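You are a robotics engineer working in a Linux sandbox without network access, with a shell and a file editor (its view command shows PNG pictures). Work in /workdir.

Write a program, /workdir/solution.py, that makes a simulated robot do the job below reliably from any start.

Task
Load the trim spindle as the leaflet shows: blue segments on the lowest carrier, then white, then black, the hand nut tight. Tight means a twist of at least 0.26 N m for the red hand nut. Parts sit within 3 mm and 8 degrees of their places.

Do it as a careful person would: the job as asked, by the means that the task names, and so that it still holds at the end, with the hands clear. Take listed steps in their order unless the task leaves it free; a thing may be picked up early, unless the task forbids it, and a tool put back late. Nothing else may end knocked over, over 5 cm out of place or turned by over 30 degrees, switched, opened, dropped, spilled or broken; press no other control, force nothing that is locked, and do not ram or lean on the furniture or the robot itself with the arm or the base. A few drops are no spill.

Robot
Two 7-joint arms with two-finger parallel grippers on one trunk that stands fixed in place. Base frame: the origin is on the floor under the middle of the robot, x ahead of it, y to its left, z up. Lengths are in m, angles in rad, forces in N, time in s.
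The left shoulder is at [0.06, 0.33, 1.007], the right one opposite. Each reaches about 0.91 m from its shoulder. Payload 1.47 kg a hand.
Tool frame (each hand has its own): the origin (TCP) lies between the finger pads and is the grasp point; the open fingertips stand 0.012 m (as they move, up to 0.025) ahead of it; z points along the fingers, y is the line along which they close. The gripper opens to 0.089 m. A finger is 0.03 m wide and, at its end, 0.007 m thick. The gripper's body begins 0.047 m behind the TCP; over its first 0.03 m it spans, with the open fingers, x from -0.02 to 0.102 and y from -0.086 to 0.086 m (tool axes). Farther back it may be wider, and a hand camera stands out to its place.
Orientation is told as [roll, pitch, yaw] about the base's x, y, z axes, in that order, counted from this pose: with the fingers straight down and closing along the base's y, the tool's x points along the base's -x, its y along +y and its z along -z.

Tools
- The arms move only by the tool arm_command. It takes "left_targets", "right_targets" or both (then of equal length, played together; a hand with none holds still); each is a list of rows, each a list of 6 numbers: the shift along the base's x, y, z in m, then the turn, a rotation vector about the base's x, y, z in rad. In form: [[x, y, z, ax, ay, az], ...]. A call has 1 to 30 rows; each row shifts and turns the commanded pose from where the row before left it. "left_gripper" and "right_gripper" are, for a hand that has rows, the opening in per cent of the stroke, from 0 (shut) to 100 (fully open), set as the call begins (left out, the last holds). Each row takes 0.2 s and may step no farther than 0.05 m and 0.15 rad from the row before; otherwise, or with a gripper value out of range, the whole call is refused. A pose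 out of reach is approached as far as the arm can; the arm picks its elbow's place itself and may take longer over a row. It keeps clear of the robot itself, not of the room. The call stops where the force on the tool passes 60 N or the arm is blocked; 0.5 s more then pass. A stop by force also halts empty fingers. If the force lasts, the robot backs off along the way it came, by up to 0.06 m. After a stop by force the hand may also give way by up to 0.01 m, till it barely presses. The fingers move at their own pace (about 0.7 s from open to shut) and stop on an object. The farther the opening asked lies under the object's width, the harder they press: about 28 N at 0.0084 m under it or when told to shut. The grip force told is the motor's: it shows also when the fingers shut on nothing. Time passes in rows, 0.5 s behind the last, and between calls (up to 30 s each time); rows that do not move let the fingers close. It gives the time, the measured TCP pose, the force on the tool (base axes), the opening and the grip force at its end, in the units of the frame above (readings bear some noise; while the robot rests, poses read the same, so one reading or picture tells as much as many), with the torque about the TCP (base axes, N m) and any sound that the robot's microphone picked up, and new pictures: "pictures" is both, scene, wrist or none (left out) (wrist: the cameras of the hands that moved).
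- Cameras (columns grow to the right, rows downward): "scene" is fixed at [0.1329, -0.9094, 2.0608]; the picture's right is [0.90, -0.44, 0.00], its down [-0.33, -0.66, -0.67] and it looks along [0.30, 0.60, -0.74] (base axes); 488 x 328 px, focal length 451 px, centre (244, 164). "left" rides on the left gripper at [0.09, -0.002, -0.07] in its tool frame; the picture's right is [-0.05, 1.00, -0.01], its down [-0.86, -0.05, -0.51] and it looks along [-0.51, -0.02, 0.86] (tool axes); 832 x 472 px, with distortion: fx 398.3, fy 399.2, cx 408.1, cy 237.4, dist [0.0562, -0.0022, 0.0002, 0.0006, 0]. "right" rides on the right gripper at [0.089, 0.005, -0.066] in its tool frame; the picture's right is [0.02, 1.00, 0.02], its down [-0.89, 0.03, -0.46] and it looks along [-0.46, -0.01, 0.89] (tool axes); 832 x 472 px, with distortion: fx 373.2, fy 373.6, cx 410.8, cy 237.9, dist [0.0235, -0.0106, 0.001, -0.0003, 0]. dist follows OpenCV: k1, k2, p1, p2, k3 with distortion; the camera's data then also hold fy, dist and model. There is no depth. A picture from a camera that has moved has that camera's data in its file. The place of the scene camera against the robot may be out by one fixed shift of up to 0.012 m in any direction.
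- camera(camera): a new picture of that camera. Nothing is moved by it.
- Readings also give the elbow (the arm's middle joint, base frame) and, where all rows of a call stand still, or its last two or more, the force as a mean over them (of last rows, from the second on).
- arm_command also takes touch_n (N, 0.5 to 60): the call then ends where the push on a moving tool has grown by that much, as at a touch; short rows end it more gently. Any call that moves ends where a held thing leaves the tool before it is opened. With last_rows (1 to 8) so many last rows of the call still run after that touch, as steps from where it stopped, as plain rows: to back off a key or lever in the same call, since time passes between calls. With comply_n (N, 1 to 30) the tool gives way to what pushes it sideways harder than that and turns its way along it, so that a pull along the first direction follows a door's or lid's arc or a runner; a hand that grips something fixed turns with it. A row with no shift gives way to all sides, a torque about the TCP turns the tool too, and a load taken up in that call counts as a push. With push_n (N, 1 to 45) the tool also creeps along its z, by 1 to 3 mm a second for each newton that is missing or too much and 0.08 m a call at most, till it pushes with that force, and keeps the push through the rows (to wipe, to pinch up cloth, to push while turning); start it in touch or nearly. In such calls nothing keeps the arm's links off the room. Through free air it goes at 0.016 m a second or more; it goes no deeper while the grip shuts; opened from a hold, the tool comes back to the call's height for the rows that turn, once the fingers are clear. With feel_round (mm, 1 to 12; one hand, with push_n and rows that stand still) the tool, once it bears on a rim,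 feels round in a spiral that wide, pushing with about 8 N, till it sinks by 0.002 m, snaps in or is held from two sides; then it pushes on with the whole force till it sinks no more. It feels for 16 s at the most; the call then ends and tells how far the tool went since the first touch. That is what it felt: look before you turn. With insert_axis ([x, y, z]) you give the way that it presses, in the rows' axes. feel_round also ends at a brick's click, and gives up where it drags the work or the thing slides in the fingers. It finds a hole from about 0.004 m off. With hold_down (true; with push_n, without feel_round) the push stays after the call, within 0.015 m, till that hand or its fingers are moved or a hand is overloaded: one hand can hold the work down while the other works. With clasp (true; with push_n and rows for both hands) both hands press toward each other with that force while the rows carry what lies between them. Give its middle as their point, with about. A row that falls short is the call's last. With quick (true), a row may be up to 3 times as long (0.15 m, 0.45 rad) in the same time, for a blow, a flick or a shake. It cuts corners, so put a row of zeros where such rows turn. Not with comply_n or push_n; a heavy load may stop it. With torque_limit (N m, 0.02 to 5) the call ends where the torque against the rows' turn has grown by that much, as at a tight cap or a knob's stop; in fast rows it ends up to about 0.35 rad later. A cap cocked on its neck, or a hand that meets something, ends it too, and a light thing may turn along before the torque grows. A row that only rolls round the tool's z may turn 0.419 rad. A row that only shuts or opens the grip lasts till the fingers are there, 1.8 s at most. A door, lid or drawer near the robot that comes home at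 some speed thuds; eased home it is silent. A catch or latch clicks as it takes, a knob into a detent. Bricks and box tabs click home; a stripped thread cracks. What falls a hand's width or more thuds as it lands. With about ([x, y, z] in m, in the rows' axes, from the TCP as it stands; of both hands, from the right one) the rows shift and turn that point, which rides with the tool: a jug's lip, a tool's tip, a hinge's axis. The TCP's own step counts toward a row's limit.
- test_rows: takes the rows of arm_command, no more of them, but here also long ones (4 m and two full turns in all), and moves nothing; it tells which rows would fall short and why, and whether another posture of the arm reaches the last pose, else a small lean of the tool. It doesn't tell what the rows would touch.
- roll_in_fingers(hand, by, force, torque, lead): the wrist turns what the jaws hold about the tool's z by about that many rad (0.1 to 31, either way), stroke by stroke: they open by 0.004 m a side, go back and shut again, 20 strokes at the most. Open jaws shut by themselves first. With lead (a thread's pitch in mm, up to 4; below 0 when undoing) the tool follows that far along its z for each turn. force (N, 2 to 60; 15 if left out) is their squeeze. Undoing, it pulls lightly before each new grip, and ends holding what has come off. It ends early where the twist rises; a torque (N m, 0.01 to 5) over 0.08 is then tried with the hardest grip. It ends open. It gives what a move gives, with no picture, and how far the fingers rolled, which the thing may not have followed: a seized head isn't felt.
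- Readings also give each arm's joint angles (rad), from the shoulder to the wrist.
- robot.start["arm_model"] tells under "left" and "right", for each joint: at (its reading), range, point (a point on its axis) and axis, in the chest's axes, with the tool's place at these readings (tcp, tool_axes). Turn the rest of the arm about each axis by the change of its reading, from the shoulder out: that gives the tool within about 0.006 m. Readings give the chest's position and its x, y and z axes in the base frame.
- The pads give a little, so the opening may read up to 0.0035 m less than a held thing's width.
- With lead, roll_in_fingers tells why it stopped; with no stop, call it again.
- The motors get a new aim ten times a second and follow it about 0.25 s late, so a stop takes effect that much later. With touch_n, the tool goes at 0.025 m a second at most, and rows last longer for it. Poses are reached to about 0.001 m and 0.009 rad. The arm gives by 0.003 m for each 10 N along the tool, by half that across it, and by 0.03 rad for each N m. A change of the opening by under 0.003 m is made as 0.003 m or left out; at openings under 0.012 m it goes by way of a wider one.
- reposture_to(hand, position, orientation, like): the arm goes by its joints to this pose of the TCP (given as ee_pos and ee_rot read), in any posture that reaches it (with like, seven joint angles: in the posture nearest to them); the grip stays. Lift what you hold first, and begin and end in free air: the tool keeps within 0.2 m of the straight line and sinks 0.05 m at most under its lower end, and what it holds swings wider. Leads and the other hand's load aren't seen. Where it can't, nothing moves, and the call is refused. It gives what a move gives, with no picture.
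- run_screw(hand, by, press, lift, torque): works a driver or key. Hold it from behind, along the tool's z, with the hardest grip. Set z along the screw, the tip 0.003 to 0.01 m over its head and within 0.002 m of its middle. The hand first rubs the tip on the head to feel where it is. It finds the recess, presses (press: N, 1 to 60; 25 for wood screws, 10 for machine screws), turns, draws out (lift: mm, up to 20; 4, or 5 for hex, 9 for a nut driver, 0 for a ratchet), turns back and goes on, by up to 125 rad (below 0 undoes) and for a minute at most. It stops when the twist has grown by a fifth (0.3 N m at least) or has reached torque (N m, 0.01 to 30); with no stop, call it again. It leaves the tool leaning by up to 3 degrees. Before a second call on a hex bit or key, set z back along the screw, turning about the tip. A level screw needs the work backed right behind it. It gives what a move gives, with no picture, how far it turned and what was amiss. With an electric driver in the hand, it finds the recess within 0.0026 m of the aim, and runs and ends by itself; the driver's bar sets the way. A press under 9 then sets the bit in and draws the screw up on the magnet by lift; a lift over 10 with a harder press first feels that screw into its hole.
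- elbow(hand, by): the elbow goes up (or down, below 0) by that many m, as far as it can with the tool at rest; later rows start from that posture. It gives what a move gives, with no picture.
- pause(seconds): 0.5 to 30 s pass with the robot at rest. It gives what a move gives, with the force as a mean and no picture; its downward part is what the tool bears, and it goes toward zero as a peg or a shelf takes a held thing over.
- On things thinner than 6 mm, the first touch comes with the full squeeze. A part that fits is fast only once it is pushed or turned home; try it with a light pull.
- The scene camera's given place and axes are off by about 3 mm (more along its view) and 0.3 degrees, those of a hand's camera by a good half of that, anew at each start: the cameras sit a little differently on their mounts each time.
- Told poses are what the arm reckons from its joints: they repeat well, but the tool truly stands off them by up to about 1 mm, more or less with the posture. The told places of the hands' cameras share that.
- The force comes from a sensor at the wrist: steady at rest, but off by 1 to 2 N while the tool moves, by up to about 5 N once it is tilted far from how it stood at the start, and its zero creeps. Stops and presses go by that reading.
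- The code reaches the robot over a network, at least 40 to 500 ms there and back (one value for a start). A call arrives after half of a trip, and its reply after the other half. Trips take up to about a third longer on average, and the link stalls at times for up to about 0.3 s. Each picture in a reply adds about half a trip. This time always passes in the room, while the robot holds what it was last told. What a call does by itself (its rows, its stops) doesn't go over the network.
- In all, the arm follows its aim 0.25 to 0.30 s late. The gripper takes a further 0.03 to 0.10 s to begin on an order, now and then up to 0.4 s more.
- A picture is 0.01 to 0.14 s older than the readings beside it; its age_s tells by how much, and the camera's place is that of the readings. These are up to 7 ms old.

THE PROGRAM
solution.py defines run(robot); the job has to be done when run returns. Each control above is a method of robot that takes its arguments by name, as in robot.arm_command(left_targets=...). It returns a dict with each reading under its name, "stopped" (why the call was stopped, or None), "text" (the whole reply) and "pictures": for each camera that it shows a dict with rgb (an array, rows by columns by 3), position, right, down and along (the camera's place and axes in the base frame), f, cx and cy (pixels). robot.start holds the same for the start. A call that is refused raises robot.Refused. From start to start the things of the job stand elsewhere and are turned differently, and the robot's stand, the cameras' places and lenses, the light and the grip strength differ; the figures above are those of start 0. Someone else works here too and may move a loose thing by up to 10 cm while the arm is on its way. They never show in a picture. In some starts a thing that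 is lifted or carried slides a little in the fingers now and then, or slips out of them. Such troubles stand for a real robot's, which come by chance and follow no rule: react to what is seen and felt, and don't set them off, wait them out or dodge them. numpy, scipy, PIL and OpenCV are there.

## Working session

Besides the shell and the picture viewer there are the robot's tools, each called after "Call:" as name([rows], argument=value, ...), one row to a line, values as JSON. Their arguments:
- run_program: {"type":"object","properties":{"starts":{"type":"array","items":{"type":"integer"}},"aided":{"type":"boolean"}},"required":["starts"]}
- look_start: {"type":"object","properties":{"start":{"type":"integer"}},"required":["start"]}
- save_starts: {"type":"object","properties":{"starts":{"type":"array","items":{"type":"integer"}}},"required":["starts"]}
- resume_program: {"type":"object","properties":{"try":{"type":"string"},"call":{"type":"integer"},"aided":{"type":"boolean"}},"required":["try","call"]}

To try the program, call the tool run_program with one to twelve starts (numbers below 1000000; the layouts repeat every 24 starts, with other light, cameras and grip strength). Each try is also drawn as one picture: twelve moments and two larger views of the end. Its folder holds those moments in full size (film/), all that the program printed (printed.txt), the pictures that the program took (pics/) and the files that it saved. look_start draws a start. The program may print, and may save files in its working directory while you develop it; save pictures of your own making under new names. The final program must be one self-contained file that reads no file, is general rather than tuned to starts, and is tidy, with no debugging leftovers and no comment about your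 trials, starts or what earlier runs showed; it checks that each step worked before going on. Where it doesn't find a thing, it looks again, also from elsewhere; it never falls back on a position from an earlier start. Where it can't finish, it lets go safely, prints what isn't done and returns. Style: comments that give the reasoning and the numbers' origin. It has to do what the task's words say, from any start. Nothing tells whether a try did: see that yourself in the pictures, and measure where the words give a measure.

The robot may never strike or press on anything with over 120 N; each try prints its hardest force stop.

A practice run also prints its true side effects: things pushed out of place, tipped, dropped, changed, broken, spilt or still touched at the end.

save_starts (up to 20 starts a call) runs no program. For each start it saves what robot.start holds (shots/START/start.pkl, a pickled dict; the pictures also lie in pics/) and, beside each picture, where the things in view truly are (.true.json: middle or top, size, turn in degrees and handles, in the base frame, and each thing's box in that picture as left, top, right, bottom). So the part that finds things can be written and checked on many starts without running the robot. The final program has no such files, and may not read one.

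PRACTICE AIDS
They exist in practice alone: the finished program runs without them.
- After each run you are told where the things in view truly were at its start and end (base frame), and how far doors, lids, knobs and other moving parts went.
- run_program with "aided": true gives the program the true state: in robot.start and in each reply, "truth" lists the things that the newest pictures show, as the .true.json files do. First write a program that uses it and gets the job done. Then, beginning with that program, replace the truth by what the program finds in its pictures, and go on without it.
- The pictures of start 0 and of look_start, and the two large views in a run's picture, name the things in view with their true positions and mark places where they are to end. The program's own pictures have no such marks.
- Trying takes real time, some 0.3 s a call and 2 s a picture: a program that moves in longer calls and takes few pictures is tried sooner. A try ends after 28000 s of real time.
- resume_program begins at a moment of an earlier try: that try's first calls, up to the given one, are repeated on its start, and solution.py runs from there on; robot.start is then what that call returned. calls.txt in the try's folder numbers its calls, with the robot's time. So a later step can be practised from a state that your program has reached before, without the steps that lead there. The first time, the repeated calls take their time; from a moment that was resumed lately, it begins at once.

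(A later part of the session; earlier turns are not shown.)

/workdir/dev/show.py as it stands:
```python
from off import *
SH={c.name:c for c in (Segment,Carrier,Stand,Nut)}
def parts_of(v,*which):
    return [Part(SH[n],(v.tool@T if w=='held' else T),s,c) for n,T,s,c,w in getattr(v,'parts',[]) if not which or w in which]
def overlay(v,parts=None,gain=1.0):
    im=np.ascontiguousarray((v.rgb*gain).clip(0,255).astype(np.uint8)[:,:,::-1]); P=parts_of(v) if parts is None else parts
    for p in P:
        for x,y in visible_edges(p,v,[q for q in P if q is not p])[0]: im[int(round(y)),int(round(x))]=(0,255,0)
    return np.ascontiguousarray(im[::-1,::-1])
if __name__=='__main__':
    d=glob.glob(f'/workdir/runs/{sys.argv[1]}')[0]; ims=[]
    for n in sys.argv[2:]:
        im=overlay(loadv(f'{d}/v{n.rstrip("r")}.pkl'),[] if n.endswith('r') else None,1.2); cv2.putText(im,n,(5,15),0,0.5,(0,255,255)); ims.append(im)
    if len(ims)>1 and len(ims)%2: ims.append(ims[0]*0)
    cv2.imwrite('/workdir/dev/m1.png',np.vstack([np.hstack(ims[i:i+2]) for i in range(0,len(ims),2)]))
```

```bash
cd /workdir && cat src/b_vision.py; cat dev/t14.py
```

```text
# --------------------------------------------------------- fitting a part to a picture

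class View:
    """A hand camera's picture, with the poses of the camera, the tool and what it holds."""

    def __init__(self, picture, camera, tool, opening, held):
        self.camera, self.tool, self.opening = camera, tool, opening
        self.held = [held.at(tool @ held.T)] if held else []
        self.focal = np.array([picture["f"], picture.get("fy", picture["f"])])
        self.centre = np.array([picture["cx"], picture["cy"]])
        self.dist = picture.get("dist", np.zeros(5))
        self.rgb = cv2.GaussianBlur(np.asarray(picture["rgb"], np.float32), (0, 0), 0.6)
        # An edge counts by half when it is three times as steep as the picture's grain,
        # and as steep as a soft shadow's.
        self.grain = np.median(np.linalg.norm(np.diff(self.rgb[::4], axis=1), axis=2))
        self.faint = max(5.0, 3 * self.grain)

    def keener(self):
        """The same picture, for finding a part where it is expected. Then even the faint
        edges count that it shows in the hand's shadow."""
        view = copy.copy(self)
        view.faint = max(2.5, 3 * self.grain)
        return view

    def moved(self, change):
        view = copy.copy(self)
        view.camera, view.tool, view.held = change @ self.camera, change @ self.tool, []
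        return view

    def from_tool(self):
        """The same picture, for fitting what rides with the tool, in the tool frame."""
        return self.moved(inv(self.tool))

    def project(self, points):
        c = local(self.camera, points)
        x, y = (np.clip(c[..., k] / np.maximum(c[..., 2], MM), -1.5, 1.5) for k in (0, 1))
        k1, k2, p1, p2, k3 = self.dist
        rr = x * x + y * y
        gain = 1 + rr * (k1 + rr * (k2 + rr * k3))
        return self.centre + self.focal * np.stack(
            [x * gain + 2 * p1 * x * y + p2 * (rr + 2 * x * x),
             y * gain + 2 * p2 * x * y + p1 * (rr + 2 * y * y)], axis=-1)

    def frames(self, pixels):
        """Whether pixels lie in the picture, and not right at its border."""
        return ((pixels > 5) & (pixels < np.array(self.rgb.shape[1::-1]) - 6)).all(-1)

    def sees(self, points, parts=()):
        """Whether points are in the picture and hidden by neither fingers nor parts."""
        seen = self.frames(self.project(points))
        points, eye = points[seen], self.camera[:3, 3]
        rays, lengths = unit(eye - points), np.linalg.norm(eye - points, axis=1)
        depths = np.minimum(np.arange(0.06, 0.17, 0.004), lengths[:, None])
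        in_hand = local(self.tool, eye - rays[:, None] * depths[..., None])
        hidden = (gap_to_boxes(in_hand, hand_boxes(self.opening)[:6]) < MM).any(1)
        for part in [*parts, *self.held]:       # follow each ray up from the part's underside
            entry = -local(part.T, points)[:, 2] / np.maximum(rays @ part.T[:3, 2], 0.01)
            steps = entry.clip(0)[:, None] + np.geomspace(3e-4, 0.14, 48)
            hidden |= part.contains(points[:, None] + rays[:, None] * steps[..., None]).any(1)
        seen[seen] = ~hidden
        return seen

    def sample(self, pixels, image=None):
        at = pixels.astype(np.float32).reshape(len(pixels), -1, 2)
        image = self.rgb if image is None else image
        values = cv2.remap(image, at, None, cv2.INTER_CUBIC, borderMode=cv2.BORDER_REPLICATE)
        return values.reshape(pixels.shape[:-1] + image.shape[2:])

    def share(self, mask, points):
        """The share of the points that fall on a mask of the picture."""
        pixels = self.project(points)
        return (self.frames(pixels) & (self.sample(pixels, mask) > 0.5)).mean()

    def shades(self, points):
        """The colours at points, as logarithms, so that a change of light only adds to them."""
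        return np.log(self.sample(self.project(points)).clip(0) + 10)


def spread(xy=0.0, z=0.0, tilt=0.0, yaw=0.0, scale=0.0):
    """How far a guessed pose may be out (1 sigma), in mm and degrees."""
    return np.array([xy * MM, xy * MM, z * MM, tilt * DEG, tilt * DEG, yaw * DEG, scale])


def visible_edges(part, view, others):
    """For the part's edge samples that show: pixel, direction across the edge, and how far
    the edge moves that way for a shift, turn or growth of the part."""
    eye = local(part.T, view.camera[:3, 3]) / part.size(1)
    edges = [part.shape.edges]
    for r, low, high in part.shape.rounds:      # a round wall's outline depends on the eye
        half = np.arccos(min(1.0, r / np.hypot(*eye[:2])))
        for a in np.arctan2(eye[1], eye[0]) + np.array([half, -half]):
            edges.append(line(polar(r, a, low), polar(r, a, high)))
    edges = np.vstack(edges)
    points = part.points(edges[:, :3])
    seen = (view.frames(view.project(points)) if part.shape is Fingertips
            else view.sees(points, [part, *others]))
    edges, points = edges[seen], points[seen]
    pixels = view.project(points)
    moves = (view.project(points[:, None] + part.T[:3, :3].T * 1e-5) - pixels[:, None]) / 1e-5
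    across = unit(np.einsum("nk,nkj->nj", edges[:, 3:], moves))[:, ::-1] * (-1, 1)
    shift = np.einsum("nkj,nj->nk", moves, across)
    arm = part.size(edges[:, :3])
    return pixels, across, np.c_[shift, np.cross(arm, shift), (arm * shift).sum(1)]


def edges_near(view, pixels, across, steps):
    """The picture's edges on a short line across each sample: place and strength (0 to 1)."""
    lines = pixels[:, None] + across[:, None] * steps[:, None]
    along = across[:, None, ::-1] * (1.2, -1.2)
    colours = sum(view.sample(lines + k * along) for k in (-1, 0, 1)) / 3
    slope = np.linalg.norm(colours[:, 2:] - colours[:, :-2], axis=2)
    before, here, after = slope[:, :-2], slope[:, 1:-1], slope[:, 2:]
    peak = (here > before) & (here >= after) & (here > view.faint / 2)
    between = np.where(peak, (before - after) / (before - 2 * here + after - 1e-6), 0) / 4
    return steps[2:-2] + between, peak * here ** 2 / (here ** 2 + view.faint ** 2)


def fit(part, views, doubt, others=()):
    """Move the part, within `doubt` (see spread), till its edges lie on the pictures'.
    Returns how well the pictures bear them out, from 0 to 1."""
    free = doubt > 0
    moved = np.zeros(free.sum())        # in units of the doubt
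    for searching in (True, False):
        samples = [(view, *visible_edges(part, view, others)) for view in views]
        samples = [s for s in samples if len(s[1]) >= 20]
        if not samples:
            return 0.0
        slope = np.vstack([s[3] for s in samples])[:, free] * doubt[free]
        reach = 6 + searching * min(50, int(2.5 * np.linalg.norm(slope, axis=1).max()))
        steps = np.arange(-reach, reach + 0.1, 0.5)
        place, strength = map(np.vstack, zip(*(edges_near(*s[:3], steps) for s in samples)))
        seeds = likely_moves(slope, strength, reach) if searching else [0 * moved]
        strongest = np.argsort(-strength, axis=1)[:, :4 + reach // 4]
        place, strength = (np.take_along_axis(a, strongest, 1) for a in (place, strength))
        results = [settle(slope, place, strength, seed, moved) for seed in seeds]
        support, move = max(results, key=lambda r: r[0] - 0.002 * r[1] @ r[1])
        moved += move
        change = np.zeros(7)
        change[free] = move * doubt[free]
        part.T = part.T @ pose(change[:3], change[3:6])
        part.scale *= 1 + change[6]
    return support


def likely_moves(slope, strength, reach):
    """Of many moves spread over the doubt, the few that bring most samples near an edge."""
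    blur = max(2.0, reach / 8)
    near = ndimage.gaussian_filter1d(ndimage.maximum_filter1d(strength, int(2 * blur) + 1), blur)
    moves = np.random.default_rng(0).normal(size=(1500, slope.shape[1]))
    rows = np.arange(0, len(slope), 1 + len(slope) // 400)
    columns = np.rint(2 * moves @ slope[rows].T).astype(int) + near.shape[1] // 2
    score = near[rows, np.clip(columns, 0, near.shape[1] - 1)].mean(1)
    return [0 * moves[0], *moves[np.argsort(-score)[:8]]]


def settle(slope, place, strength, move, moved):
    """Least squares that draws each sample to the edges near it, ever more narrowly."""
    for width in (2.5, 2, 1.5, 1.2, 1, 0.8, 0.7, 0.7, 0.7):     # pixels
        pull = strength * np.exp(-0.5 * ((place - (slope @ move)[:, None]) / width) ** 2)
        total = pull.sum(1)
        weighted = slope.T * total / (total + 0.3) / (2 * width) ** 2
        aim = (pull * place).sum(1) / (total + 1e-9)
        move = np.linalg.solve(weighted @ slope + np.eye(len(move)), weighted @ aim - moved)
    return pull.max(1).mean(), move


# ----------------------------------------------------------- finding parts in a picture

SUPPORTED = 0.4         # a true part's edges are borne out by 0.5 to 0.8, chance ones less
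CONFIRMED = 0.35        # where a part is expected, this much will do
GRID = 1.5 * MM         # a pixel or two in a picture from the lookouts
BENCH_GUESS = 0.75      # a bench's usual height; it serves only till the true one is measured
COLOURS = {Segment: TIERS, Carrier: ("red",), Nut: ("red",), Stand: ("black",)}


def bare_bench(view, known):
    """Where the picture shows bare bench, as an image of 0 and 1: the even stretches that
    take in points known to be bare, and have their colour but for shadows."""
    columns, rows = view.project(known[view.sees(known)]).astype(int).T
    if len(rows) < 20:
        return np.zeros(view.rgb.shape[:2], np.float32)
    shade = np.log(cv2.GaussianBlur(view.rgb, (0, 0), 1.3) + 10)
    slope = np.linalg.norm(np.hypot(*np.gradient(shade, axis=(0, 1))), axis=2)
    shade -= np.median(shade[rows, columns], axis=0)
    even = ((slope < max(0.02, 3 * np.median(slope[rows, columns])))
            & (np.ptp(shade, axis=2) < 0.16) & (abs(shade[..., 1] + 0.15) < 0.55))
    labels, _ = ndimage.label(ndimage.binary_opening(even, iterations=4))
    share = np.bincount(labels[rows, columns], minlength=labels.max() + 1) / len(rows)
    return ((share > 0.1)[labels] & (labels > 0)).astype(np.float32)


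def bench_shade(part, view):
    """The colour of the bench round a part. Judging the part's colours against it takes out
    the light and the camera's cast."""
    surround = part.surround()
    return np.median(view.shades(surround[view.sees(surround)]), axis=0)


def colour_name(against_bench):
    red, green, blue = against_bench
    if abs(red - blue) > 0.4:
        return "red" if red > blue else "blue"      # the carriers' orange counts as red
    return "white" if green > 0.05 else "black"


def looks_like(part, view):
    """The name of the part's colour, or None if too little of it shows."""
    # Glare can make a black segment's top brighter than the bench, but not its chamfer too.
    skin = part.points(Segment.chamfer if part.shape is Segment else part.shape.skin)
    skin = skin[view.sees(skin)]
    if len(skin) < 8 or view.sees(part.surround()).sum() < 12:
        return None
    name = colour_name(np.median(view.shades(skin), axis=0) - bench_shade(part, view))
    return "black" if name == "white" and part.shape is Stand else name


def stands_out(segment, view):
    """Many a chance edge has a segment's curve, but a true segment is of one colour and has
    bench close round it. Returns the share of its outline for which that holds."""
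    if abs(np.diff(view.shades(segment.points(Segment.skin)), axis=0)).max() > 0.3:
        return 0.0
    own, halo = (view.shades(segment.points(points)) - bench_shade(segment, view)
                 for points in (Segment.chamfer, Segment.halo))
    is_bench = (np.ptp(halo, axis=-1) < 0.2) & (halo[..., 1] > -0.7) & (halo[..., 1] < 0.22)
    return (is_bench & (abs(own - halo).max(-1) > 0.12)).any(0).mean()


def grid_pixels(view, x, y, z):
    return view.project(np.stack(np.broadcast_arrays(x[:, None], y, z), axis=-1))


def flat_edges(views, x, y, z):
    """The pictures' edges laid flat on a grid at this height, where whatever lies that high
    has its true form. They are complex numbers with twice the edge's angle, so it is all
    one which side of an edge is the brighter."""
    field = count = 0
    for view in views:
        pixels = grid_pixels(view, x, y, z)
        pixels_per_cell = (x[1] - x[0]) * view.focal[0] / (view.camera[2, 3] - z)
        flat = view.sample(pixels, cv2.GaussianBlur(view.rgb, (0, 0), 0.3 * pixels_per_cell))
        slope = (cv2.Sobel(flat, -1, 0, 1) + 1j * cv2.Sobel(flat, -1, 1, 0)) / 8
        framed = view.frames(pixels)
        field += framed * (slope ** 2).sum(2) / ((abs(slope) ** 2).sum(2) + view.faint ** 2)
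        count += framed
    return (field / np.maximum(count, min(len(views), 2))).astype(np.complex64)


def matches(field, x, y, outline, yaws, least):
    """Where an outline, in mm, fits such edges: (score, x, y, yaw), the best first."""
    at, direction = ((outline[:, k] + 1j * outline[:, k + 1]) for k in (0, 3))
    at = at * MM / (x[1] - x[0])
    half = int(abs(at).max()) + 2
    scores = []
    for turn in np.exp(1j * yaws):
        kernel = np.zeros((2 * half + 1, 2 * half + 1), np.complex64)
        cells = np.rint([(at * turn).real, (at * turn).imag]).astype(int) + half
        np.add.at(kernel, tuple(cells), -(direction * turn) ** 2 / len(at))
        scores.append(sum(cv2.filter2D(f(field), -1, f(kernel), borderType=cv2.BORDER_CONSTANT)
                          for f in (np.real, np.imag)))
    scores = np.array(scores)
    best = scores.max(0)
    peaks = np.argwhere((best == ndimage.maximum_filter(best, 5)) & (best > least))
    return sorted([(best[i, j], x[i], y[j], yaws[scores[:, i, j].argmax()]) for i, j in peaks])[::-1]


def yaws_of(shape):
    """The turns in which a shape's outline has to be tried."""
    return np.arange(0, shape.period, 7.5 * DEG) if shape in (Segment, Carrier) else np.zeros(1)


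def outline_matches(view, shape, bench, scale):
    """Upright poses on the bench where the picture has the shape's outline, the best first."""
    side = np.arange(-0.5, 0.5, GRID)   # farther off, the view is too slanted
    x, y = view.camera[0, 3] + side, view.camera[1, 3] + side
    z = bench + shape.outline_z * scale * MM
    framed = ndimage.binary_dilation(view.frames(grid_pixels(view, x[::10], y[::10], z)))
    if not framed.any():
        return []
    x, y = x[framed.any(1).repeat(10)[:len(x)]], y[framed.any(0).repeat(10)[:len(y)]]
    outline = shape.edges[np.isclose(shape.edges[:, [2, 5]], (shape.outline_z, 0)).all(1)]
    outline[:, :3] *= scale
    return [pose((*place, bench), (0, 0, yaw)) for _, *place, yaw in matches(
        flat_edges([view], x, y, z), x, y, outline, yaws_of(shape), 0.42)]


def overlap(a, b):
    """Whether two finds take up the same room, so that they can't both be true."""
    (cores, reach), (other_cores, other_reach) = (
        (part.points(Segment.skin), 5.5) if part.shape is Segment
        else (part.T[None, :3, 3], part.shape.radius - 5) for part in (a, b))
    gaps = np.linalg.norm((cores[:, None] - other_cores)[..., :2], axis=-1)
    return gaps.min() < a.size(reach + other_reach)


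def find_parts(view, bare, bench, scale):
    """The parts that stand upright on the bench in this picture. Each has bare bench round
    much of it, which the drawings on the leaflet have not."""
    found = []
    for shape in (Carrier, Stand, Nut, Segment):
        finds = []
        for T in outline_matches(view, shape, bench, scale)[:150 if shape is Segment else 20]:
            part = Part(shape, T, scale)
            if (view.share(bare, part.surround()) < 0.25
                    or any(overlap(part, other) for other in found)
                    or looks_like(part, view) not in COLOURS[shape]
                    or view.sees(part.hull()).mean() < (0.85 if shape is Segment else 0.55)):
                continue
            part.support = fit_upright(part, [view])
            part.colour = looks_like(part, view)
            if part.colour and shape is Segment:
                part.support *= stands_out(part, view)
            if part.support > SUPPORTED and part.colour in COLOURS[shape]:
                finds.append(part)
        for part in sorted(finds, key=lambda part: -part.support):
            if not any(overlap(part, other) for other in found):
                found.append(part)
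    return found


def fit_upright(part, views, others=()):
    """Fit a part of which the outline has been found."""
    support = fit(part, views, spread(xy=2, yaw=3 if part.shape.period else 0), others)
    if part.shape is Stand:             # its round foot doesn't tell how the post is turned
        trials = [part.at(part.T @ yawed(a * DEG)) for a in range(-30, 60, 15)]
        supports = [fit(trial, views, spread(xy=0.5, yaw=4), others) for trial in trials]
        support, part.T = max(supports), trials[np.argmax(supports)].T
    return support


def fallen_guesses(part, views, low, high):
    """Scored guesses at how a fallen part lies, between two corners of a box."""
    x, y = (np.arange(low[k], high[k], GRID) for k in (0, 1))
    fields = {z: flat_edges(views, x, y, z) for z in np.arange(low[2], high[2], 4 * MM)}
    for roll in part.shape.rolls:
        lying = part.at(pose(turn=(0, roll * DEG, 0)))
        places = lying.points(part.shape.edges[:, :3])
        above = places[:, None] + np.geomspace(3e-4, 0.04, 30)[:, None] * (0, 0, 1)
        outline = np.c_[places / MM, apply(lying.T, part.shape.edges[:, 3:])]
        outline = outline[~lying.contains(above).any(1)]
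        level = np.percentile(outline[:, 2], 60)
        outline = outline[abs(outline[:, 2] - level) < 6]
        yaws = yaws_of(Segment if roll % 180 else part.shape)
        for z, field in fields.items():
            for score, *place, yaw in matches(field, x, y, outline, yaws, 0.22):
                yield score, part.at(pose((*place, z - level * MM), (0, 0, yaw)) @ lying.T)


def triangulate_carrier(views):
    """A carrier that the last picture and an earlier one show, with its size and height.
    One picture alone can't tell a small, near carrier from a large, far one."""
    view, eye = views[-1], views[-1].camera[:3, 3]
    guesses = [Part(Carrier, T, 1, "red") for z in BENCH_GUESS + np.arange(-0.06, 0.06, 0.008)
               for T in outline_matches(view, Carrier, z, 1)[:2]]
    finds = [(fit(part, [view], spread(xy=2, z=3, yaw=3)), part)
             for part in guesses if looks_like(part, view) == "red"]
    for support, part in sorted(finds, key=lambda find: -find[0])[:3]:
        for other in views[:-1]:
            trials = [Part(Carrier, pose((s - 1) * (part.T[:3, 3] - eye)) @ part.T, s, "red")
                      for s in np.arange(0.86, 1.15, 0.02)]
            supports = [fit(trial, [other], spread(xy=1)) for trial in trials]
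            best = trials[np.argmax(supports)]
            if min(support, max(supports)) > SUPPORTED and other.sees(best.hull()).mean() > 0.6:
                fit(best, [view, other], spread(xy=4, z=8, yaw=1, scale=0.02))
                return best
    return None


def true_mount(views, parts):
    """Where a camera truly is, in its told pose: there, the pictures agree best on where
    the parts lie, and show the fingertips where the hand has them."""
    sightings, tips = [], []
    for view in views:
        for index, part in enumerate(parts):
            seen = part.at(part.T)
            if (apart(part.T, view.camera) < 0.3 and view.sees(part.hull()).mean() > 0.9
                    and fit_upright(seen, [view]) > SUPPORTED):
                sightings.append((index, view.camera, local(view.camera, seen.middle()),
                                  seen.middle()[2]))
        seen = Part(Fingertips, np.eye(4), 1)
        if fit(seen, [view.from_tool()], spread(xy=2, z=2)) > 0.6:
            tips.append(local(view.from_tool().camera, seen.points(Fingertips.middle)))
    if not sightings:
        return np.eye(4)
    indices, cameras, bearings, heights = map(np.array, zip(*sightings))
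    alike = indices[:, None] == indices

    def mount(x):                       # x counts in the errors that the robot's data name
        return pose(x[:3] * 2 * MM, x[3:] * 0.2 * DEG)

    def misfits(x):
        true = cameras @ mount(x)
        rays = np.einsum("nij,nj->ni", true[:, :3, :3], bearings)
        spots = true[:, :2, 3] + rays[:, :2] * ((heights - true[:, 2, 3]) / rays[:, 2])[:, None]
        scatter = spots - alike @ spots / alike.sum(1)[:, None]
        tip = Fingertips.middle
        if tips:
            tip = apply(views[0].from_tool().camera @ mount(x), np.median(tips, axis=0)) / MM
        return np.r_[scatter.ravel() / MM, np.subtract(tip, Fingertips.middle) / 0.4, x]

    best = optimize.least_squares(misfits, np.zeros(6), loss="soft_l1").x
    LOG("mount", len(sightings), len(tips), mount(best), misfits(0 * best)[:-9].std(), misfits(best)[:-9].std(), misfits(best)[-9:-6] * 0.4)
    return mount(best)
from show import *
d='/workdir/runs/031_start41'
ref=loadv(f'{d}/v56.pkl'); P=parts_of(ref,'loose'); c=max([p for p in P if p.shape is Carrier],key=lambda p:p.T[1,3])
s=Scene([p for p in P if p.shape is Carrier and p is not c][0]); vs=[loadv(f'{d}/v{k}.pkl') for k in range(16)]
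ims=[]
for k,v in enumerate(vs):
    bare=s.bare_in(v); s.observe(v)
    if v.sees(c.hull()).mean()>0.2:
        m=[round(float(apart(T,c.T))*1e3) for T in outline_matches(v,Carrier,s.bench,s.scale)[:20] if apart(T,c.T)<0.02]
        print(k,np.round(v.camera[:2,3],2),round(v.sees(c.hull()).mean(),2),round(v.share(bare,c.surround()),2),looks_like(c,v),m,round(fit_upright(c.at(c.T),[v]),2))
        im=overlay(v,[c]); im[...,0]=np.where(bare[::-1,::-1]>0,200,im[...,0]); ims.append(cv2.resize(im,None,fx=.6,fy=.6))
cv2.imwrite('m1.png',np.vstack([np.hstack(ims[:3]),np.hstack(ims[3:6])]))
```

```bash
cd /workdir && cat src/c_arm.py src/d_scene.py
```

```text
# ---------------------------------------------------------------------------- the arms
# From the robot's arm model: shoulder to elbow, elbow to wrist, the angle between that
# line and the forearm's own axis, and the wrist's place behind and beside the TCP.
UPPER_ARM, FOREARM, FOREARM_KINK = 0.2976, 0.3511, 0.2227
WRIST_BEHIND, WRIST_BESIDE = 0.2468, 0.076
REACH = 0.644           # shoulder to wrist; the straight arm is 0.649
ROLL_RANGE = 2.85       # the last joint's 3.05, less 0.2 for where the arm puts its elbow
HOME_JOINTS = [0, -0.7, 0, 2.4, 0, 1.4, 0]  # drawn in, the elbow up, every twist at mid range
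STILL = [0.0] * 6


class Setback(Exception):
    """A step went wrong. Things are then looked at afresh, and the rest is planned anew."""


class Hand:
    def __init__(self, robot, name):
        self.robot, self.name, self.reading = robot, name, robot.start
        self.shoulder = np.add(robot.start["chest position"],
                               robot.start["arm_model"][name]["point"][0])
        self.home = self.shoulder + (0.28, 0, 0.03)
        self.mount = np.eye(4)          # the camera's true pose, in its told one
        self.sag = 0.0                  # how much lower the tool is than the arm reckons
        self.held = None                # the part in the fingers, posed in the tool frame
        self.parked = False

    def read(self, what):
        return self.reading[f"{self.name}_{what}"]

    @property
    def T(self):
        turn = Rotation.from_euler("xyz", self.read("ee_rot")).as_rotvec()
        return raised(pose(self.read("ee_pos"), turn), -self.sag) @ DOWN

    def posture(self, T):
        """For tool poses, with the elbow up: the wrist's place, the forearm's direction, and
        the last joint's roll, which is 0 with the camera turned away from the shoulder."""
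        x, z = T[..., :3, 0], T[..., :3, 2]
        behind = T[..., :3, 3] - WRIST_BEHIND * z - self.shoulder
        forearm = unit(behind * (1, 1, 0))
        for _ in range(4):              # wrist and forearm depend on each other
            beside = unit(np.cross(z, np.cross(forearm, z)))
            wrist = behind - WRIST_BESIDE * beside
            span = np.linalg.norm(wrist, axis=-1, keepdims=True)
            cosine = (span ** 2 + FOREARM ** 2 - UPPER_ARM ** 2) / (2 * span * FOREARM)
            rise = np.arcsin(wrist[..., 2:] / span) - np.arccos(cosine.clip(-1, 1)) - FOREARM_KINK
            forearm = unit(wrist * (1, 1, 0)) * np.cos(rise) + np.sin(rise) * (0, 0, 1)
        roll = np.arctan2((np.cross(x, beside) * z).sum(-1), (x * beside).sum(-1))
        return wrist + self.shoulder, forearm, roll

    def reaches(self, T, spare):
        """Whether tool poses are in reach, with that many mm and a third as many degrees to
        spare. The wrist must keep off the other hand, and stay bent: a straight one flips
        over at any sideways move."""
        wrist, forearm, roll = self.posture(T)
        return ((np.linalg.norm(wrist - self.shoulder, axis=-1) < REACH - spare * MM)
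                & (np.linalg.norm(wrist[..., :2] - self.home[:2] * (1, -1), axis=-1) > 0.2)
                & ((forearm * T[..., :3, 2]).sum(-1) < np.cos((14 + spare / 3) * DEG))
                & (abs(roll) < ROLL_RANGE - spare / 3 * DEG))

    def forearm_points(self, T):
        """The underside of wrist and forearm, which come low when the tool leans."""
        wrist, forearm, _ = self.posture(T)
        along, across = np.mgrid[-0.25:0.06:0.012, -0.1:0.1:0.012].reshape(2, -1, 1)
        return wrist + along * forearm + across * unit(np.cross(forearm, (0, 0, 1))) - (0, 0, 0.06)

    def way(self, A, B, pace=0.04):
        """Poses on the straight way from A to B, a row apart. The tool turns that way round
        which keeps the last joint off its stops."""
        yaws = [yaw_of(T @ DOWN) for T in (A, B)]
        leans = [turn_of(T @ DOWN @ yawed(-yaw)) for T, yaw in zip((A, B), yaws)]
        roll = self.posture(B)[2] - self.posture(A)[2]
        turn = roll + wrap(yaws[1] - yaws[0] - roll)
        shift, lean = (B - A)[:3, 3], leans[1] - leans[0]
        count = 1 + int(max(np.linalg.norm(shift) / pace,
                            (abs(turn) + np.linalg.norm(lean)) / 0.14))
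        return [pose(A[:3, 3] + t * shift, leans[0] + t * lean) @ yawed(yaws[0] + t * turn) @ DOWN
                for t in np.linspace(0, 1, count + 1)[1:]]

    def command(self, rows, opening=None, **options):
        """Play rows. Returns why they stopped early, if they did."""
        if opening is not None:
            options[f"{self.name}_gripper"] = float(min(100 * opening / STROKE, 100))
        for first in range(0, len(rows), 30):
            options[f"{self.name}_targets"] = np.array(rows[first:first + 30], float).tolist()
            self.reading, self.parked = self.robot.arm_command(**options), False
            if self.reading["stopped"]:
                break
        if self.held and "left the tool" in (self.reading["stopped"] or ""):
            part, self.held = self.held, None
            raise Setback(f"the {part} slipped out of the fingers")
        return self.reading["stopped"]

    def go(self, *corners, pace=0.04, rests=2, **options):
        """Go by straight lines through these poses. The arm lags by a row or two, so it rests
        that long at each corner. Returns whether a touch ended it."""
        for _ in range(2):              # rows count from the aim, which a push leaves astray
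            poses = [self.T]
            for corner in corners:
                poses += poses[-1:] * rests + self.way(poses[-1], corner, pace)
            poses = poses[rests:]
            rows = [[*(B - A)[:3, 3], *turn_of(B @ inv(A))] for A, B in zip(poses, poses[1:])]
            stopped = self.command(rows, **options)
            if stopped and "touch_n" not in options:
                raise Setback(f"the {self.name} arm {stopped}")
            corners, miss = corners[-1:], inv(corners[-1]) @ self.T
            if stopped or (np.linalg.norm(miss[:3, 3]) < 5 * MM
                           and np.linalg.norm(turn_of(miss)) < 3 * DEG):
                return bool(stopped)
            LOG("short", miss)
        raise Setback(f"the {self.name} arm fell short")

    def jaws(self, opening):
        self.command([STILL], opening)

    def roll(self, angle, **limit):
        """Screw the nut on or off between the fingers. Returns whether the limit was reached."""
        self.reading = self.robot.roll_in_fingers(hand=self.name, by=angle,
                                                  lead=float(np.sign(angle) * Nut.pitch), **limit)
        return "rose to the torque" in (self.reading["stopped"] or "")

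    def splayed(self):
        """Whether the elbow has crept out to the side, as it does when the arm works far off."""
        ahead = unit((self.T[:3, 3] - self.shoulder) * (1, 1, 0))
        return abs(np.cross(ahead, self.read("elbow") - self.shoulder)[2]) > 0.12

    def park(self):
        """Draw the arm in before its shoulder, out of the other's way. Going there by the
        joints also brings the elbow back up, away from the wall beside the bench."""
        if not self.parked:
            self.reading = self.robot.reposture_to(hand=self.name, position=self.home.tolist(),
                                                   orientation=[0, 0, np.pi], like=HOME_JOINTS)
            self.parked = True

    def look(self):
        picture = self.robot.camera(camera=self.name)["pictures"][self.name]
        camera = raised(pose(picture["position"]), -self.sag)
        camera[:3, :3] = np.transpose([picture[axis] for axis in ("right", "down", "along")])
        return View(picture, camera @ self.mount, self.T, self.read("width"), self.held)

    def looking_down(self, x, y, z):
        """The tool pose that puts the camera at this point, looking straight down. On its
        mount it is turned by 30 degrees toward the fingers."""
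        return pose((x, y, z), (0, -30 * DEG, 0)) @ yawed(np.pi) @ DOWN @ pose((-0.09, 0, 0.07))
# -------------------------------------------------------------- what stands on the bench

CELL = 2 * MM
MAP = np.stack(np.mgrid[0.2:1.15:CELL, -0.75:0.85:CELL], axis=-1)   # all that the arms reach
ORDER = [*(kind for tier in TIERS for kind in [(Carrier, "red")] + 4 * [(Segment, tier)]),
         (Nut, "red")]


def cells_of(points):
    index = np.rint((points[..., :2] - MAP[0, 0]) / CELL).astype(int)
    return tuple(index[..., k].clip(0, MAP.shape[k] - 1) for k in (0, 1))


def disc(radius):
    side = np.arange(-int(radius / CELL), int(radius / CELL) + 1) * CELL
    return (np.hypot(side, side[:, None]) <= radius + CELL / 4).astype(np.uint8)


def depth_in(mask):
    """For each cell, how far it lies inside the mask."""
    return cv2.distanceTransform(mask.astype(np.uint8), cv2.DIST_L2, 5) * CELL


def enclosed(clouds, margin):
    """The cells that lie within a margin of any of these clouds' convex outlines."""
    mask = np.zeros(MAP.shape[:2], np.uint8)
    for points in clouds:
        corners = np.stack(cells_of(points)[::-1], axis=-1).astype(np.int32)
        cv2.fillConvexPoly(mask, cv2.convexHull(corners), 1)
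    return cv2.dilate(mask, disc(margin)) > 0


def covered(parts, margin):
    return enclosed([part.hull() for part in parts], margin)


def hugs(find, stand):
    """Whether a find is only a stretch of the stand's foot, or of the shadow round it."""
    farthest = np.linalg.norm(local(stand.T, find.points(find.shape.skin))[:, :2], axis=1).max()
    return overlap(find, stand) or farthest < stand.size(Stand.radius + 12)


def is_seated(T, seat):
    """On a pocket's rim a segment would stand 3 mm high, or lean by 9 degrees."""
    return apart(T, seat) < 2.6 * MM and (T - seat)[2, 3] < 2 * MM and tilt_of(T) < 6 * DEG


class Scene:
    def __init__(self, carrier):
        self.bench, self.scale = carrier.T[2, 3], carrier.scale
        self.stand = None
        self.stack = []                 # what sits on the stand, in the order it was put on
        self.loose = [carrier]
        # The cells of the map that are known to be bench, with nothing on it but parts.
        self.clear = np.zeros(MAP.shape[:2], bool)
        self.footprints = []            # points over which parts have stood
        self.mishaps = []               # tool poses that have been tried in vain

    @property
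    def parts(self):
        return self.loose + self.stack + ([self.stand] if self.stand else [])

    @property
    def carriers(self):
        return [part for part in self.stack if part.shape is Carrier]

    @property
    def top(self):
        """The part that the next one goes onto."""
        return [self.stand, *self.carriers][-1]

    @property
    def top_tier(self):
        """The segments on the top carrier."""
        above = self.stack[self.stack.index(self.top) + 1:] if self.stack else []
        return [part for part in above if part.shape is Segment]

    @property
    def aloft(self):
        """The TCP's height at which the fingers pass 15 mm or more over the stud."""
        return self.bench + (Stand.height * self.scale + 40) * MM

    def overlooking(self, T):
        """The pose aloft from which the camera sees what the tool is to grip at T."""
        return at_height(T @ pose((0, 0, -0.08)), self.aloft)

    @contextmanager
    def attempt(self, T):
        """A tool pose counts as tried in vain unless the block gets to its end."""
        self.mishaps.append(T)
        yield
        self.mishaps.pop()

    def failures(self, T):
        return sum((apart(T, tried) < 3 * MM) & (abs(T - tried) < 0.1).all((-1, -2))
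                   for tried in self.mishaps)

    def set_bench(self, height):
        self.bench = height
        for part in self.parts:
            part.T = at_height(part.T, height)

    def rescale(self, views):
        """With the bench's height known, the carriers tell the set's scale."""
        scales = []
        for part in self.loose:
            showing = [view for view in views if view.sees(part.hull()).mean() > 0.9]
            if part.shape is Carrier and fit(part, showing, spread(xy=3, scale=0.01)) > SUPPORTED:
                scales.append(part.scale)
        self.scale = np.median(scales or [self.scale])
        for part in self.parts:
            part.scale = self.scale

    def census(self):
        return Counter(part.kind for part in self.loose + self.stack)

    def missing(self):
        return list(Counter(ORDER) - self.census())

    def forget_sightings(self):
        for part in self.parts:
            part.seen_from = np.inf

    def complete(self):
        """Whether the stand has been seen since then, and no part is unaccounted for."""
        return self.stand.seen_from < np.inf and not self.missing()

    def wanted(self):
        """The kind of part that the leaflet asks for next, and the seats that are free for
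        it, as poses relative to the top part."""
        tier, step = divmod(len(self.stack), 5)
        top = self.top
        if step:
            seats = [yawed(k * QUARTER) @ pose(top.size(Carrier.pocket)) for k in range(4)]
            return (Segment, TIERS[tier]), [seat for seat in seats if all(
                apart(top.T @ seat, part.T) > 0.02 for part in self.top_tier)]
        seat = pose(top.size((0, 0, Carrier.height if tier else Stand.foot)))
        if tier == len(TIERS):
            return (Nut, "red"), [seat]
        # A carrier has some slack on the post, so it is squared to the post itself.
        return (Carrier, "red"), [seat @ yawed(yaw_of(self.stand.T) - yaw_of(top.T))]

    def work_area(self):
        """The clear cells among the parts. Beyond them a wall might pass for bench."""
        return self.clear & enclosed([np.vstack(self.footprints)], 0.02)

    def bare_in(self, view):
        if not self.clear.any():
            return bare_bench(view, self.loose[0].surround())
        known = (self.clear & ~covered(self.parts, 0.02))[::5, ::5]
        return bare_bench(view, np.insert(MAP[::5, ::5][known], 2, self.bench, axis=-1))

    def observe(self, view):
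        """Take in what a picture shows: bare bench, parts, and places that parts have left."""
        bare = self.bare_in(view)
        pixels = view.project(np.insert(MAP, 2, self.bench, axis=-1))
        self.clear |= view.frames(pixels) & (view.sample(pixels, bare) > 0.5)
        if self.stack and view.sees(self.top.hull()).mean() > 0.7:
            if self.track_spindle(view, trust=False):
                self.stand.seen_from = 0
        finds = find_parts(view, bare, self.bench, self.scale)
        noted = [self.note(find, view) for find in finds]
        self.loose = [part for part in self.loose if part in noted
                      or view.share(bare, part.points(part.shape.core)) < 0.6]
        for kind in (self.census() - Counter(ORDER)).elements():
            if kind[0] is Segment:      # of too many, the least likely is a chance edge
                self.loose.remove(min((part for part in self.loose if part.kind == kind),
                                      key=lambda part: part.support))
        self.footprints += [find.hull()[::8] for find in finds]
        # Edges, and the strips that parts hide, never show as bare.
        self.clear = cv2.morphologyEx((self.clear | covered(finds, 0.012)).astype(np.uint8),
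                                      cv2.MORPH_CLOSE, disc(0.008)) > 0

    def note(self, find, view):
        """Enter a find, as the known part that lay there or as a new one."""
        find.seen_from = np.linalg.norm(find.middle() - view.camera[:3, 3])
        if find.shape is Stand:
            if self.stack:
                return None
            known = self.stand = self.stand or find
            self.loose = [part for part in self.loose if part.astray or not hugs(part, find)]
        elif self.stand and hugs(find, self.stand):
            return None
        elif any(part.astray and part.colour == find.colour and overlap(find, part)
                 for part in self.loose):
            return None
        else:
            there = [part for part in self.loose if overlap(part, find) and not part.astray]
            known = next((part for part in there if part.shape is find.shape), find)
            if known is find and any(part.shape.radius > find.shape.radius for part in there):
                return None             # a stretch of a larger part's rim
            self.loose = [part for part in self.loose if part not in there] + [known]
        if find.seen_from < known.seen_from or apart(find.T, known.T) > 6 * MM:
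            turn = wrap(yaw_of(find.T) - yaw_of(known.T), find.shape.period or 2 * np.pi)
            known.T = pose(find.T[:3, 3], (0, 0, yaw_of(known.T) + turn * (find.shape is not Nut)))
            known.colour, known.seen_from = find.colour, find.seen_from
        known.support = max(known.support, find.support)
        return known

    def find_fallen(self, part, views, low, high):
        """Look for a part that may lie on others, askew or overturned: on the spindle, and
        between two corners on the bench. Returns supports and finds, the best first."""
        looks = [(view, bare, np.log(np.median(view.rgb[bare > 0], axis=0) + 10))
                 for view in views if (bare := self.bare_in(view)).any()]
        axis = self.stand.T[:2, 3]
        boxes = [((*low, self.bench + 0.007), (*high, self.bench + 0.036)),
                 ((*axis - 0.08, self.top.T[2, 3] + 0.012), (*axis + 0.08, self.bench + 0.155))]
        guesses = [guess for box in boxes for guess in fallen_guesses(part, views, *box)]
        # Most things end on the bench itself. No one place and roll may use up all the tries.
        guesses.sort(key=lambda guess: 0.1 * (guess[1].bottom() > self.bench + 3 * MM) - guess[0])
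        tried, finds = [], []
        for _, trial in guesses:
            if sum(apart(T, trial.T) < 0.02 and np.allclose(T[2, :3], trial.T[2, :3])
                   for T in tried) >= 2:
                continue
            near = [other for other in self.parts if apart(other.T, trial.T) < 0.13]
            if showing := self.showing(trial, looks, near):
                tried.append(trial.T)
                for doubt in spread(xy=2, z=3, tilt=10, yaw=4), spread(xy=1, z=1, tilt=5, yaw=2):
                    support = fit(trial, showing, doubt, near)
                # One picture alone doesn't tell the height, and counts by half.
                finds.append((support * min(len(self.showing(trial, looks, near)) / 2, 1), trial))
                if len(finds) == 40:
                    break
        return sorted(finds, key=lambda find: -find[0])

    def showing(self, trial, looks, near):
        """The pictures that show a guessed part. There are none if it can't be there: inside
        another thing, or where they show bare bench, another colour or a known part like it."""
        core = trial.points(trial.shape.core)
        if (self.clear[cells_of(core)].mean() < 0.8 or trial.bottom() < self.bench - 3 * MM
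                or any(other.contains(core).mean() > 0.3 for other in near)):
            return []
        alike = [part for part in near if part.shape is trial.shape and part not in self.carriers]
        views, unexplained = [], []
        for view, bare, bench in looks:
            seen = core[view.sees(core, near)]
            if len(seen) > 0.6 * len(core):
                colour = colour_name(np.median(view.shades(seen), axis=0) - bench)
                glare = trial.shape is Segment and colour == "white"
                if view.share(bare, seen) > 0.3 or colour != trial.colour and not glare:
                    return []
                views.append(view)
                unexplained.append(view.sees(2 * seen - view.camera[:3, 3], alike).mean())
        return views if views and np.mean(unexplained) > 0.4 else []

    def note_fallen(self, part):
        """Enter a fallen part: as seated if it has dropped into its seat, else as loose."""
        kind, seats = self.wanted()
        for seat in seats * (kind == part.kind):
            seated = self.top.T @ seat
            turn = wrap(yaw_of(inv(seated) @ part.T), part.shape.period or DEG)
            if is_seated(part.T, seated) and abs(turn) < 7 * DEG:
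                return self.stack.append(part.at(seated))
        if tilt_of(part.T) < 8 * DEG and part.T[2, 3] < self.bench + 3 * MM:
            part.T = at_height(levelled(part.T), self.bench)
        else:
            part.astray = True
        self.loose.append(part)

    def track_spindle(self, view, trust=True):
        """Find the top part in a picture, and move the whole spindle along with it. From a
        picture not to be trusted for fine work, only a gross move is taken. Returns
        whether the spindle was found."""
        top = self.top
        others = [part for part in [self.stand, *self.stack] if part is not top]
        seen = top.at(top.T)
        # The arm's reckoning is out by up to 1 mm, with the posture, in height too.
        doubt = spread(xy=3, z=trust, yaw=2 * (top.shape is Carrier))
        support = fit(seen, [view.keener()], doubt, others)
        LOG("track", support, inv(top.T) @ seen.T) if trust else 0
        if support < CONFIRMED - 0.08 * bool(view.held):    # a held part hides the best edges
            trials = [top.at(T) for T in outline_matches(view, top.shape, top.T[2, 3], top.scale)]
            seen = next((trial for trial in trials[:4] if looks_like(trial, view) == top.colour
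                         and fit_upright(trial, [view], others) > SUPPORTED), None)
            if seen is None:
                return False
            turn = wrap(yaw_of(seen.T) - yaw_of(top.T), QUARTER)
            seen.T = pose(seen.T[:3, 3], (0, 0, yaw_of(top.T) + turn))
        if trust or apart(seen.T, top.T) > 6 * MM:
            self.move_spindle(seen.T @ inv(top.T))
        return True

    def move_spindle(self, change):
        for part in [self.stand, *self.stack]:
            part.T = change @ part.T


class Obstacles:
    """How high things reach over each cell of the map, widened by a margin. Of whatever is
    neither bench nor part only the outline is known, so it is taken to rise from there:
    steeply like a bottle, or gently like the leaflet, which leans back at 50 degrees."""
    STEEP, GENTLE = 6.0, 1.3

    def __init__(self, scene, parts, margin, slope):
        before_bench = ~np.maximum.accumulate(scene.clear) & (MAP[..., 0] < 0.6)
        depth = depth_in(~scene.clear & ~(before_bench & scene.clear.any(0)))
        heights = (depth > 0) * np.minimum(0.03 + slope * depth, 0.3)
        for part in parts:
            hull = part.hull()
            np.maximum.at(heights, cells_of(hull), hull[:, 2] - scene.bench)
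        self.top = scene.bench + cv2.dilate(heights, disc(margin))

    def lack(self, hand, T, points):
        """By how much the tool has to rise for the arm and these points of its frame to pass
        over everything. The fingers' shape is known best; what is behind them gets 5 mm more."""
        points = apply(T, points) - np.outer(points[:, 2] < -0.02, (0, 0, 5 * MM))
        points = np.vstack([points, hand.forearm_points(T)])
        return (self.top[cells_of(points)] - points[:, 2]).max()

    def admit(self, hand, T, points):
        return self.lack(hand, T, points) < -MM
```

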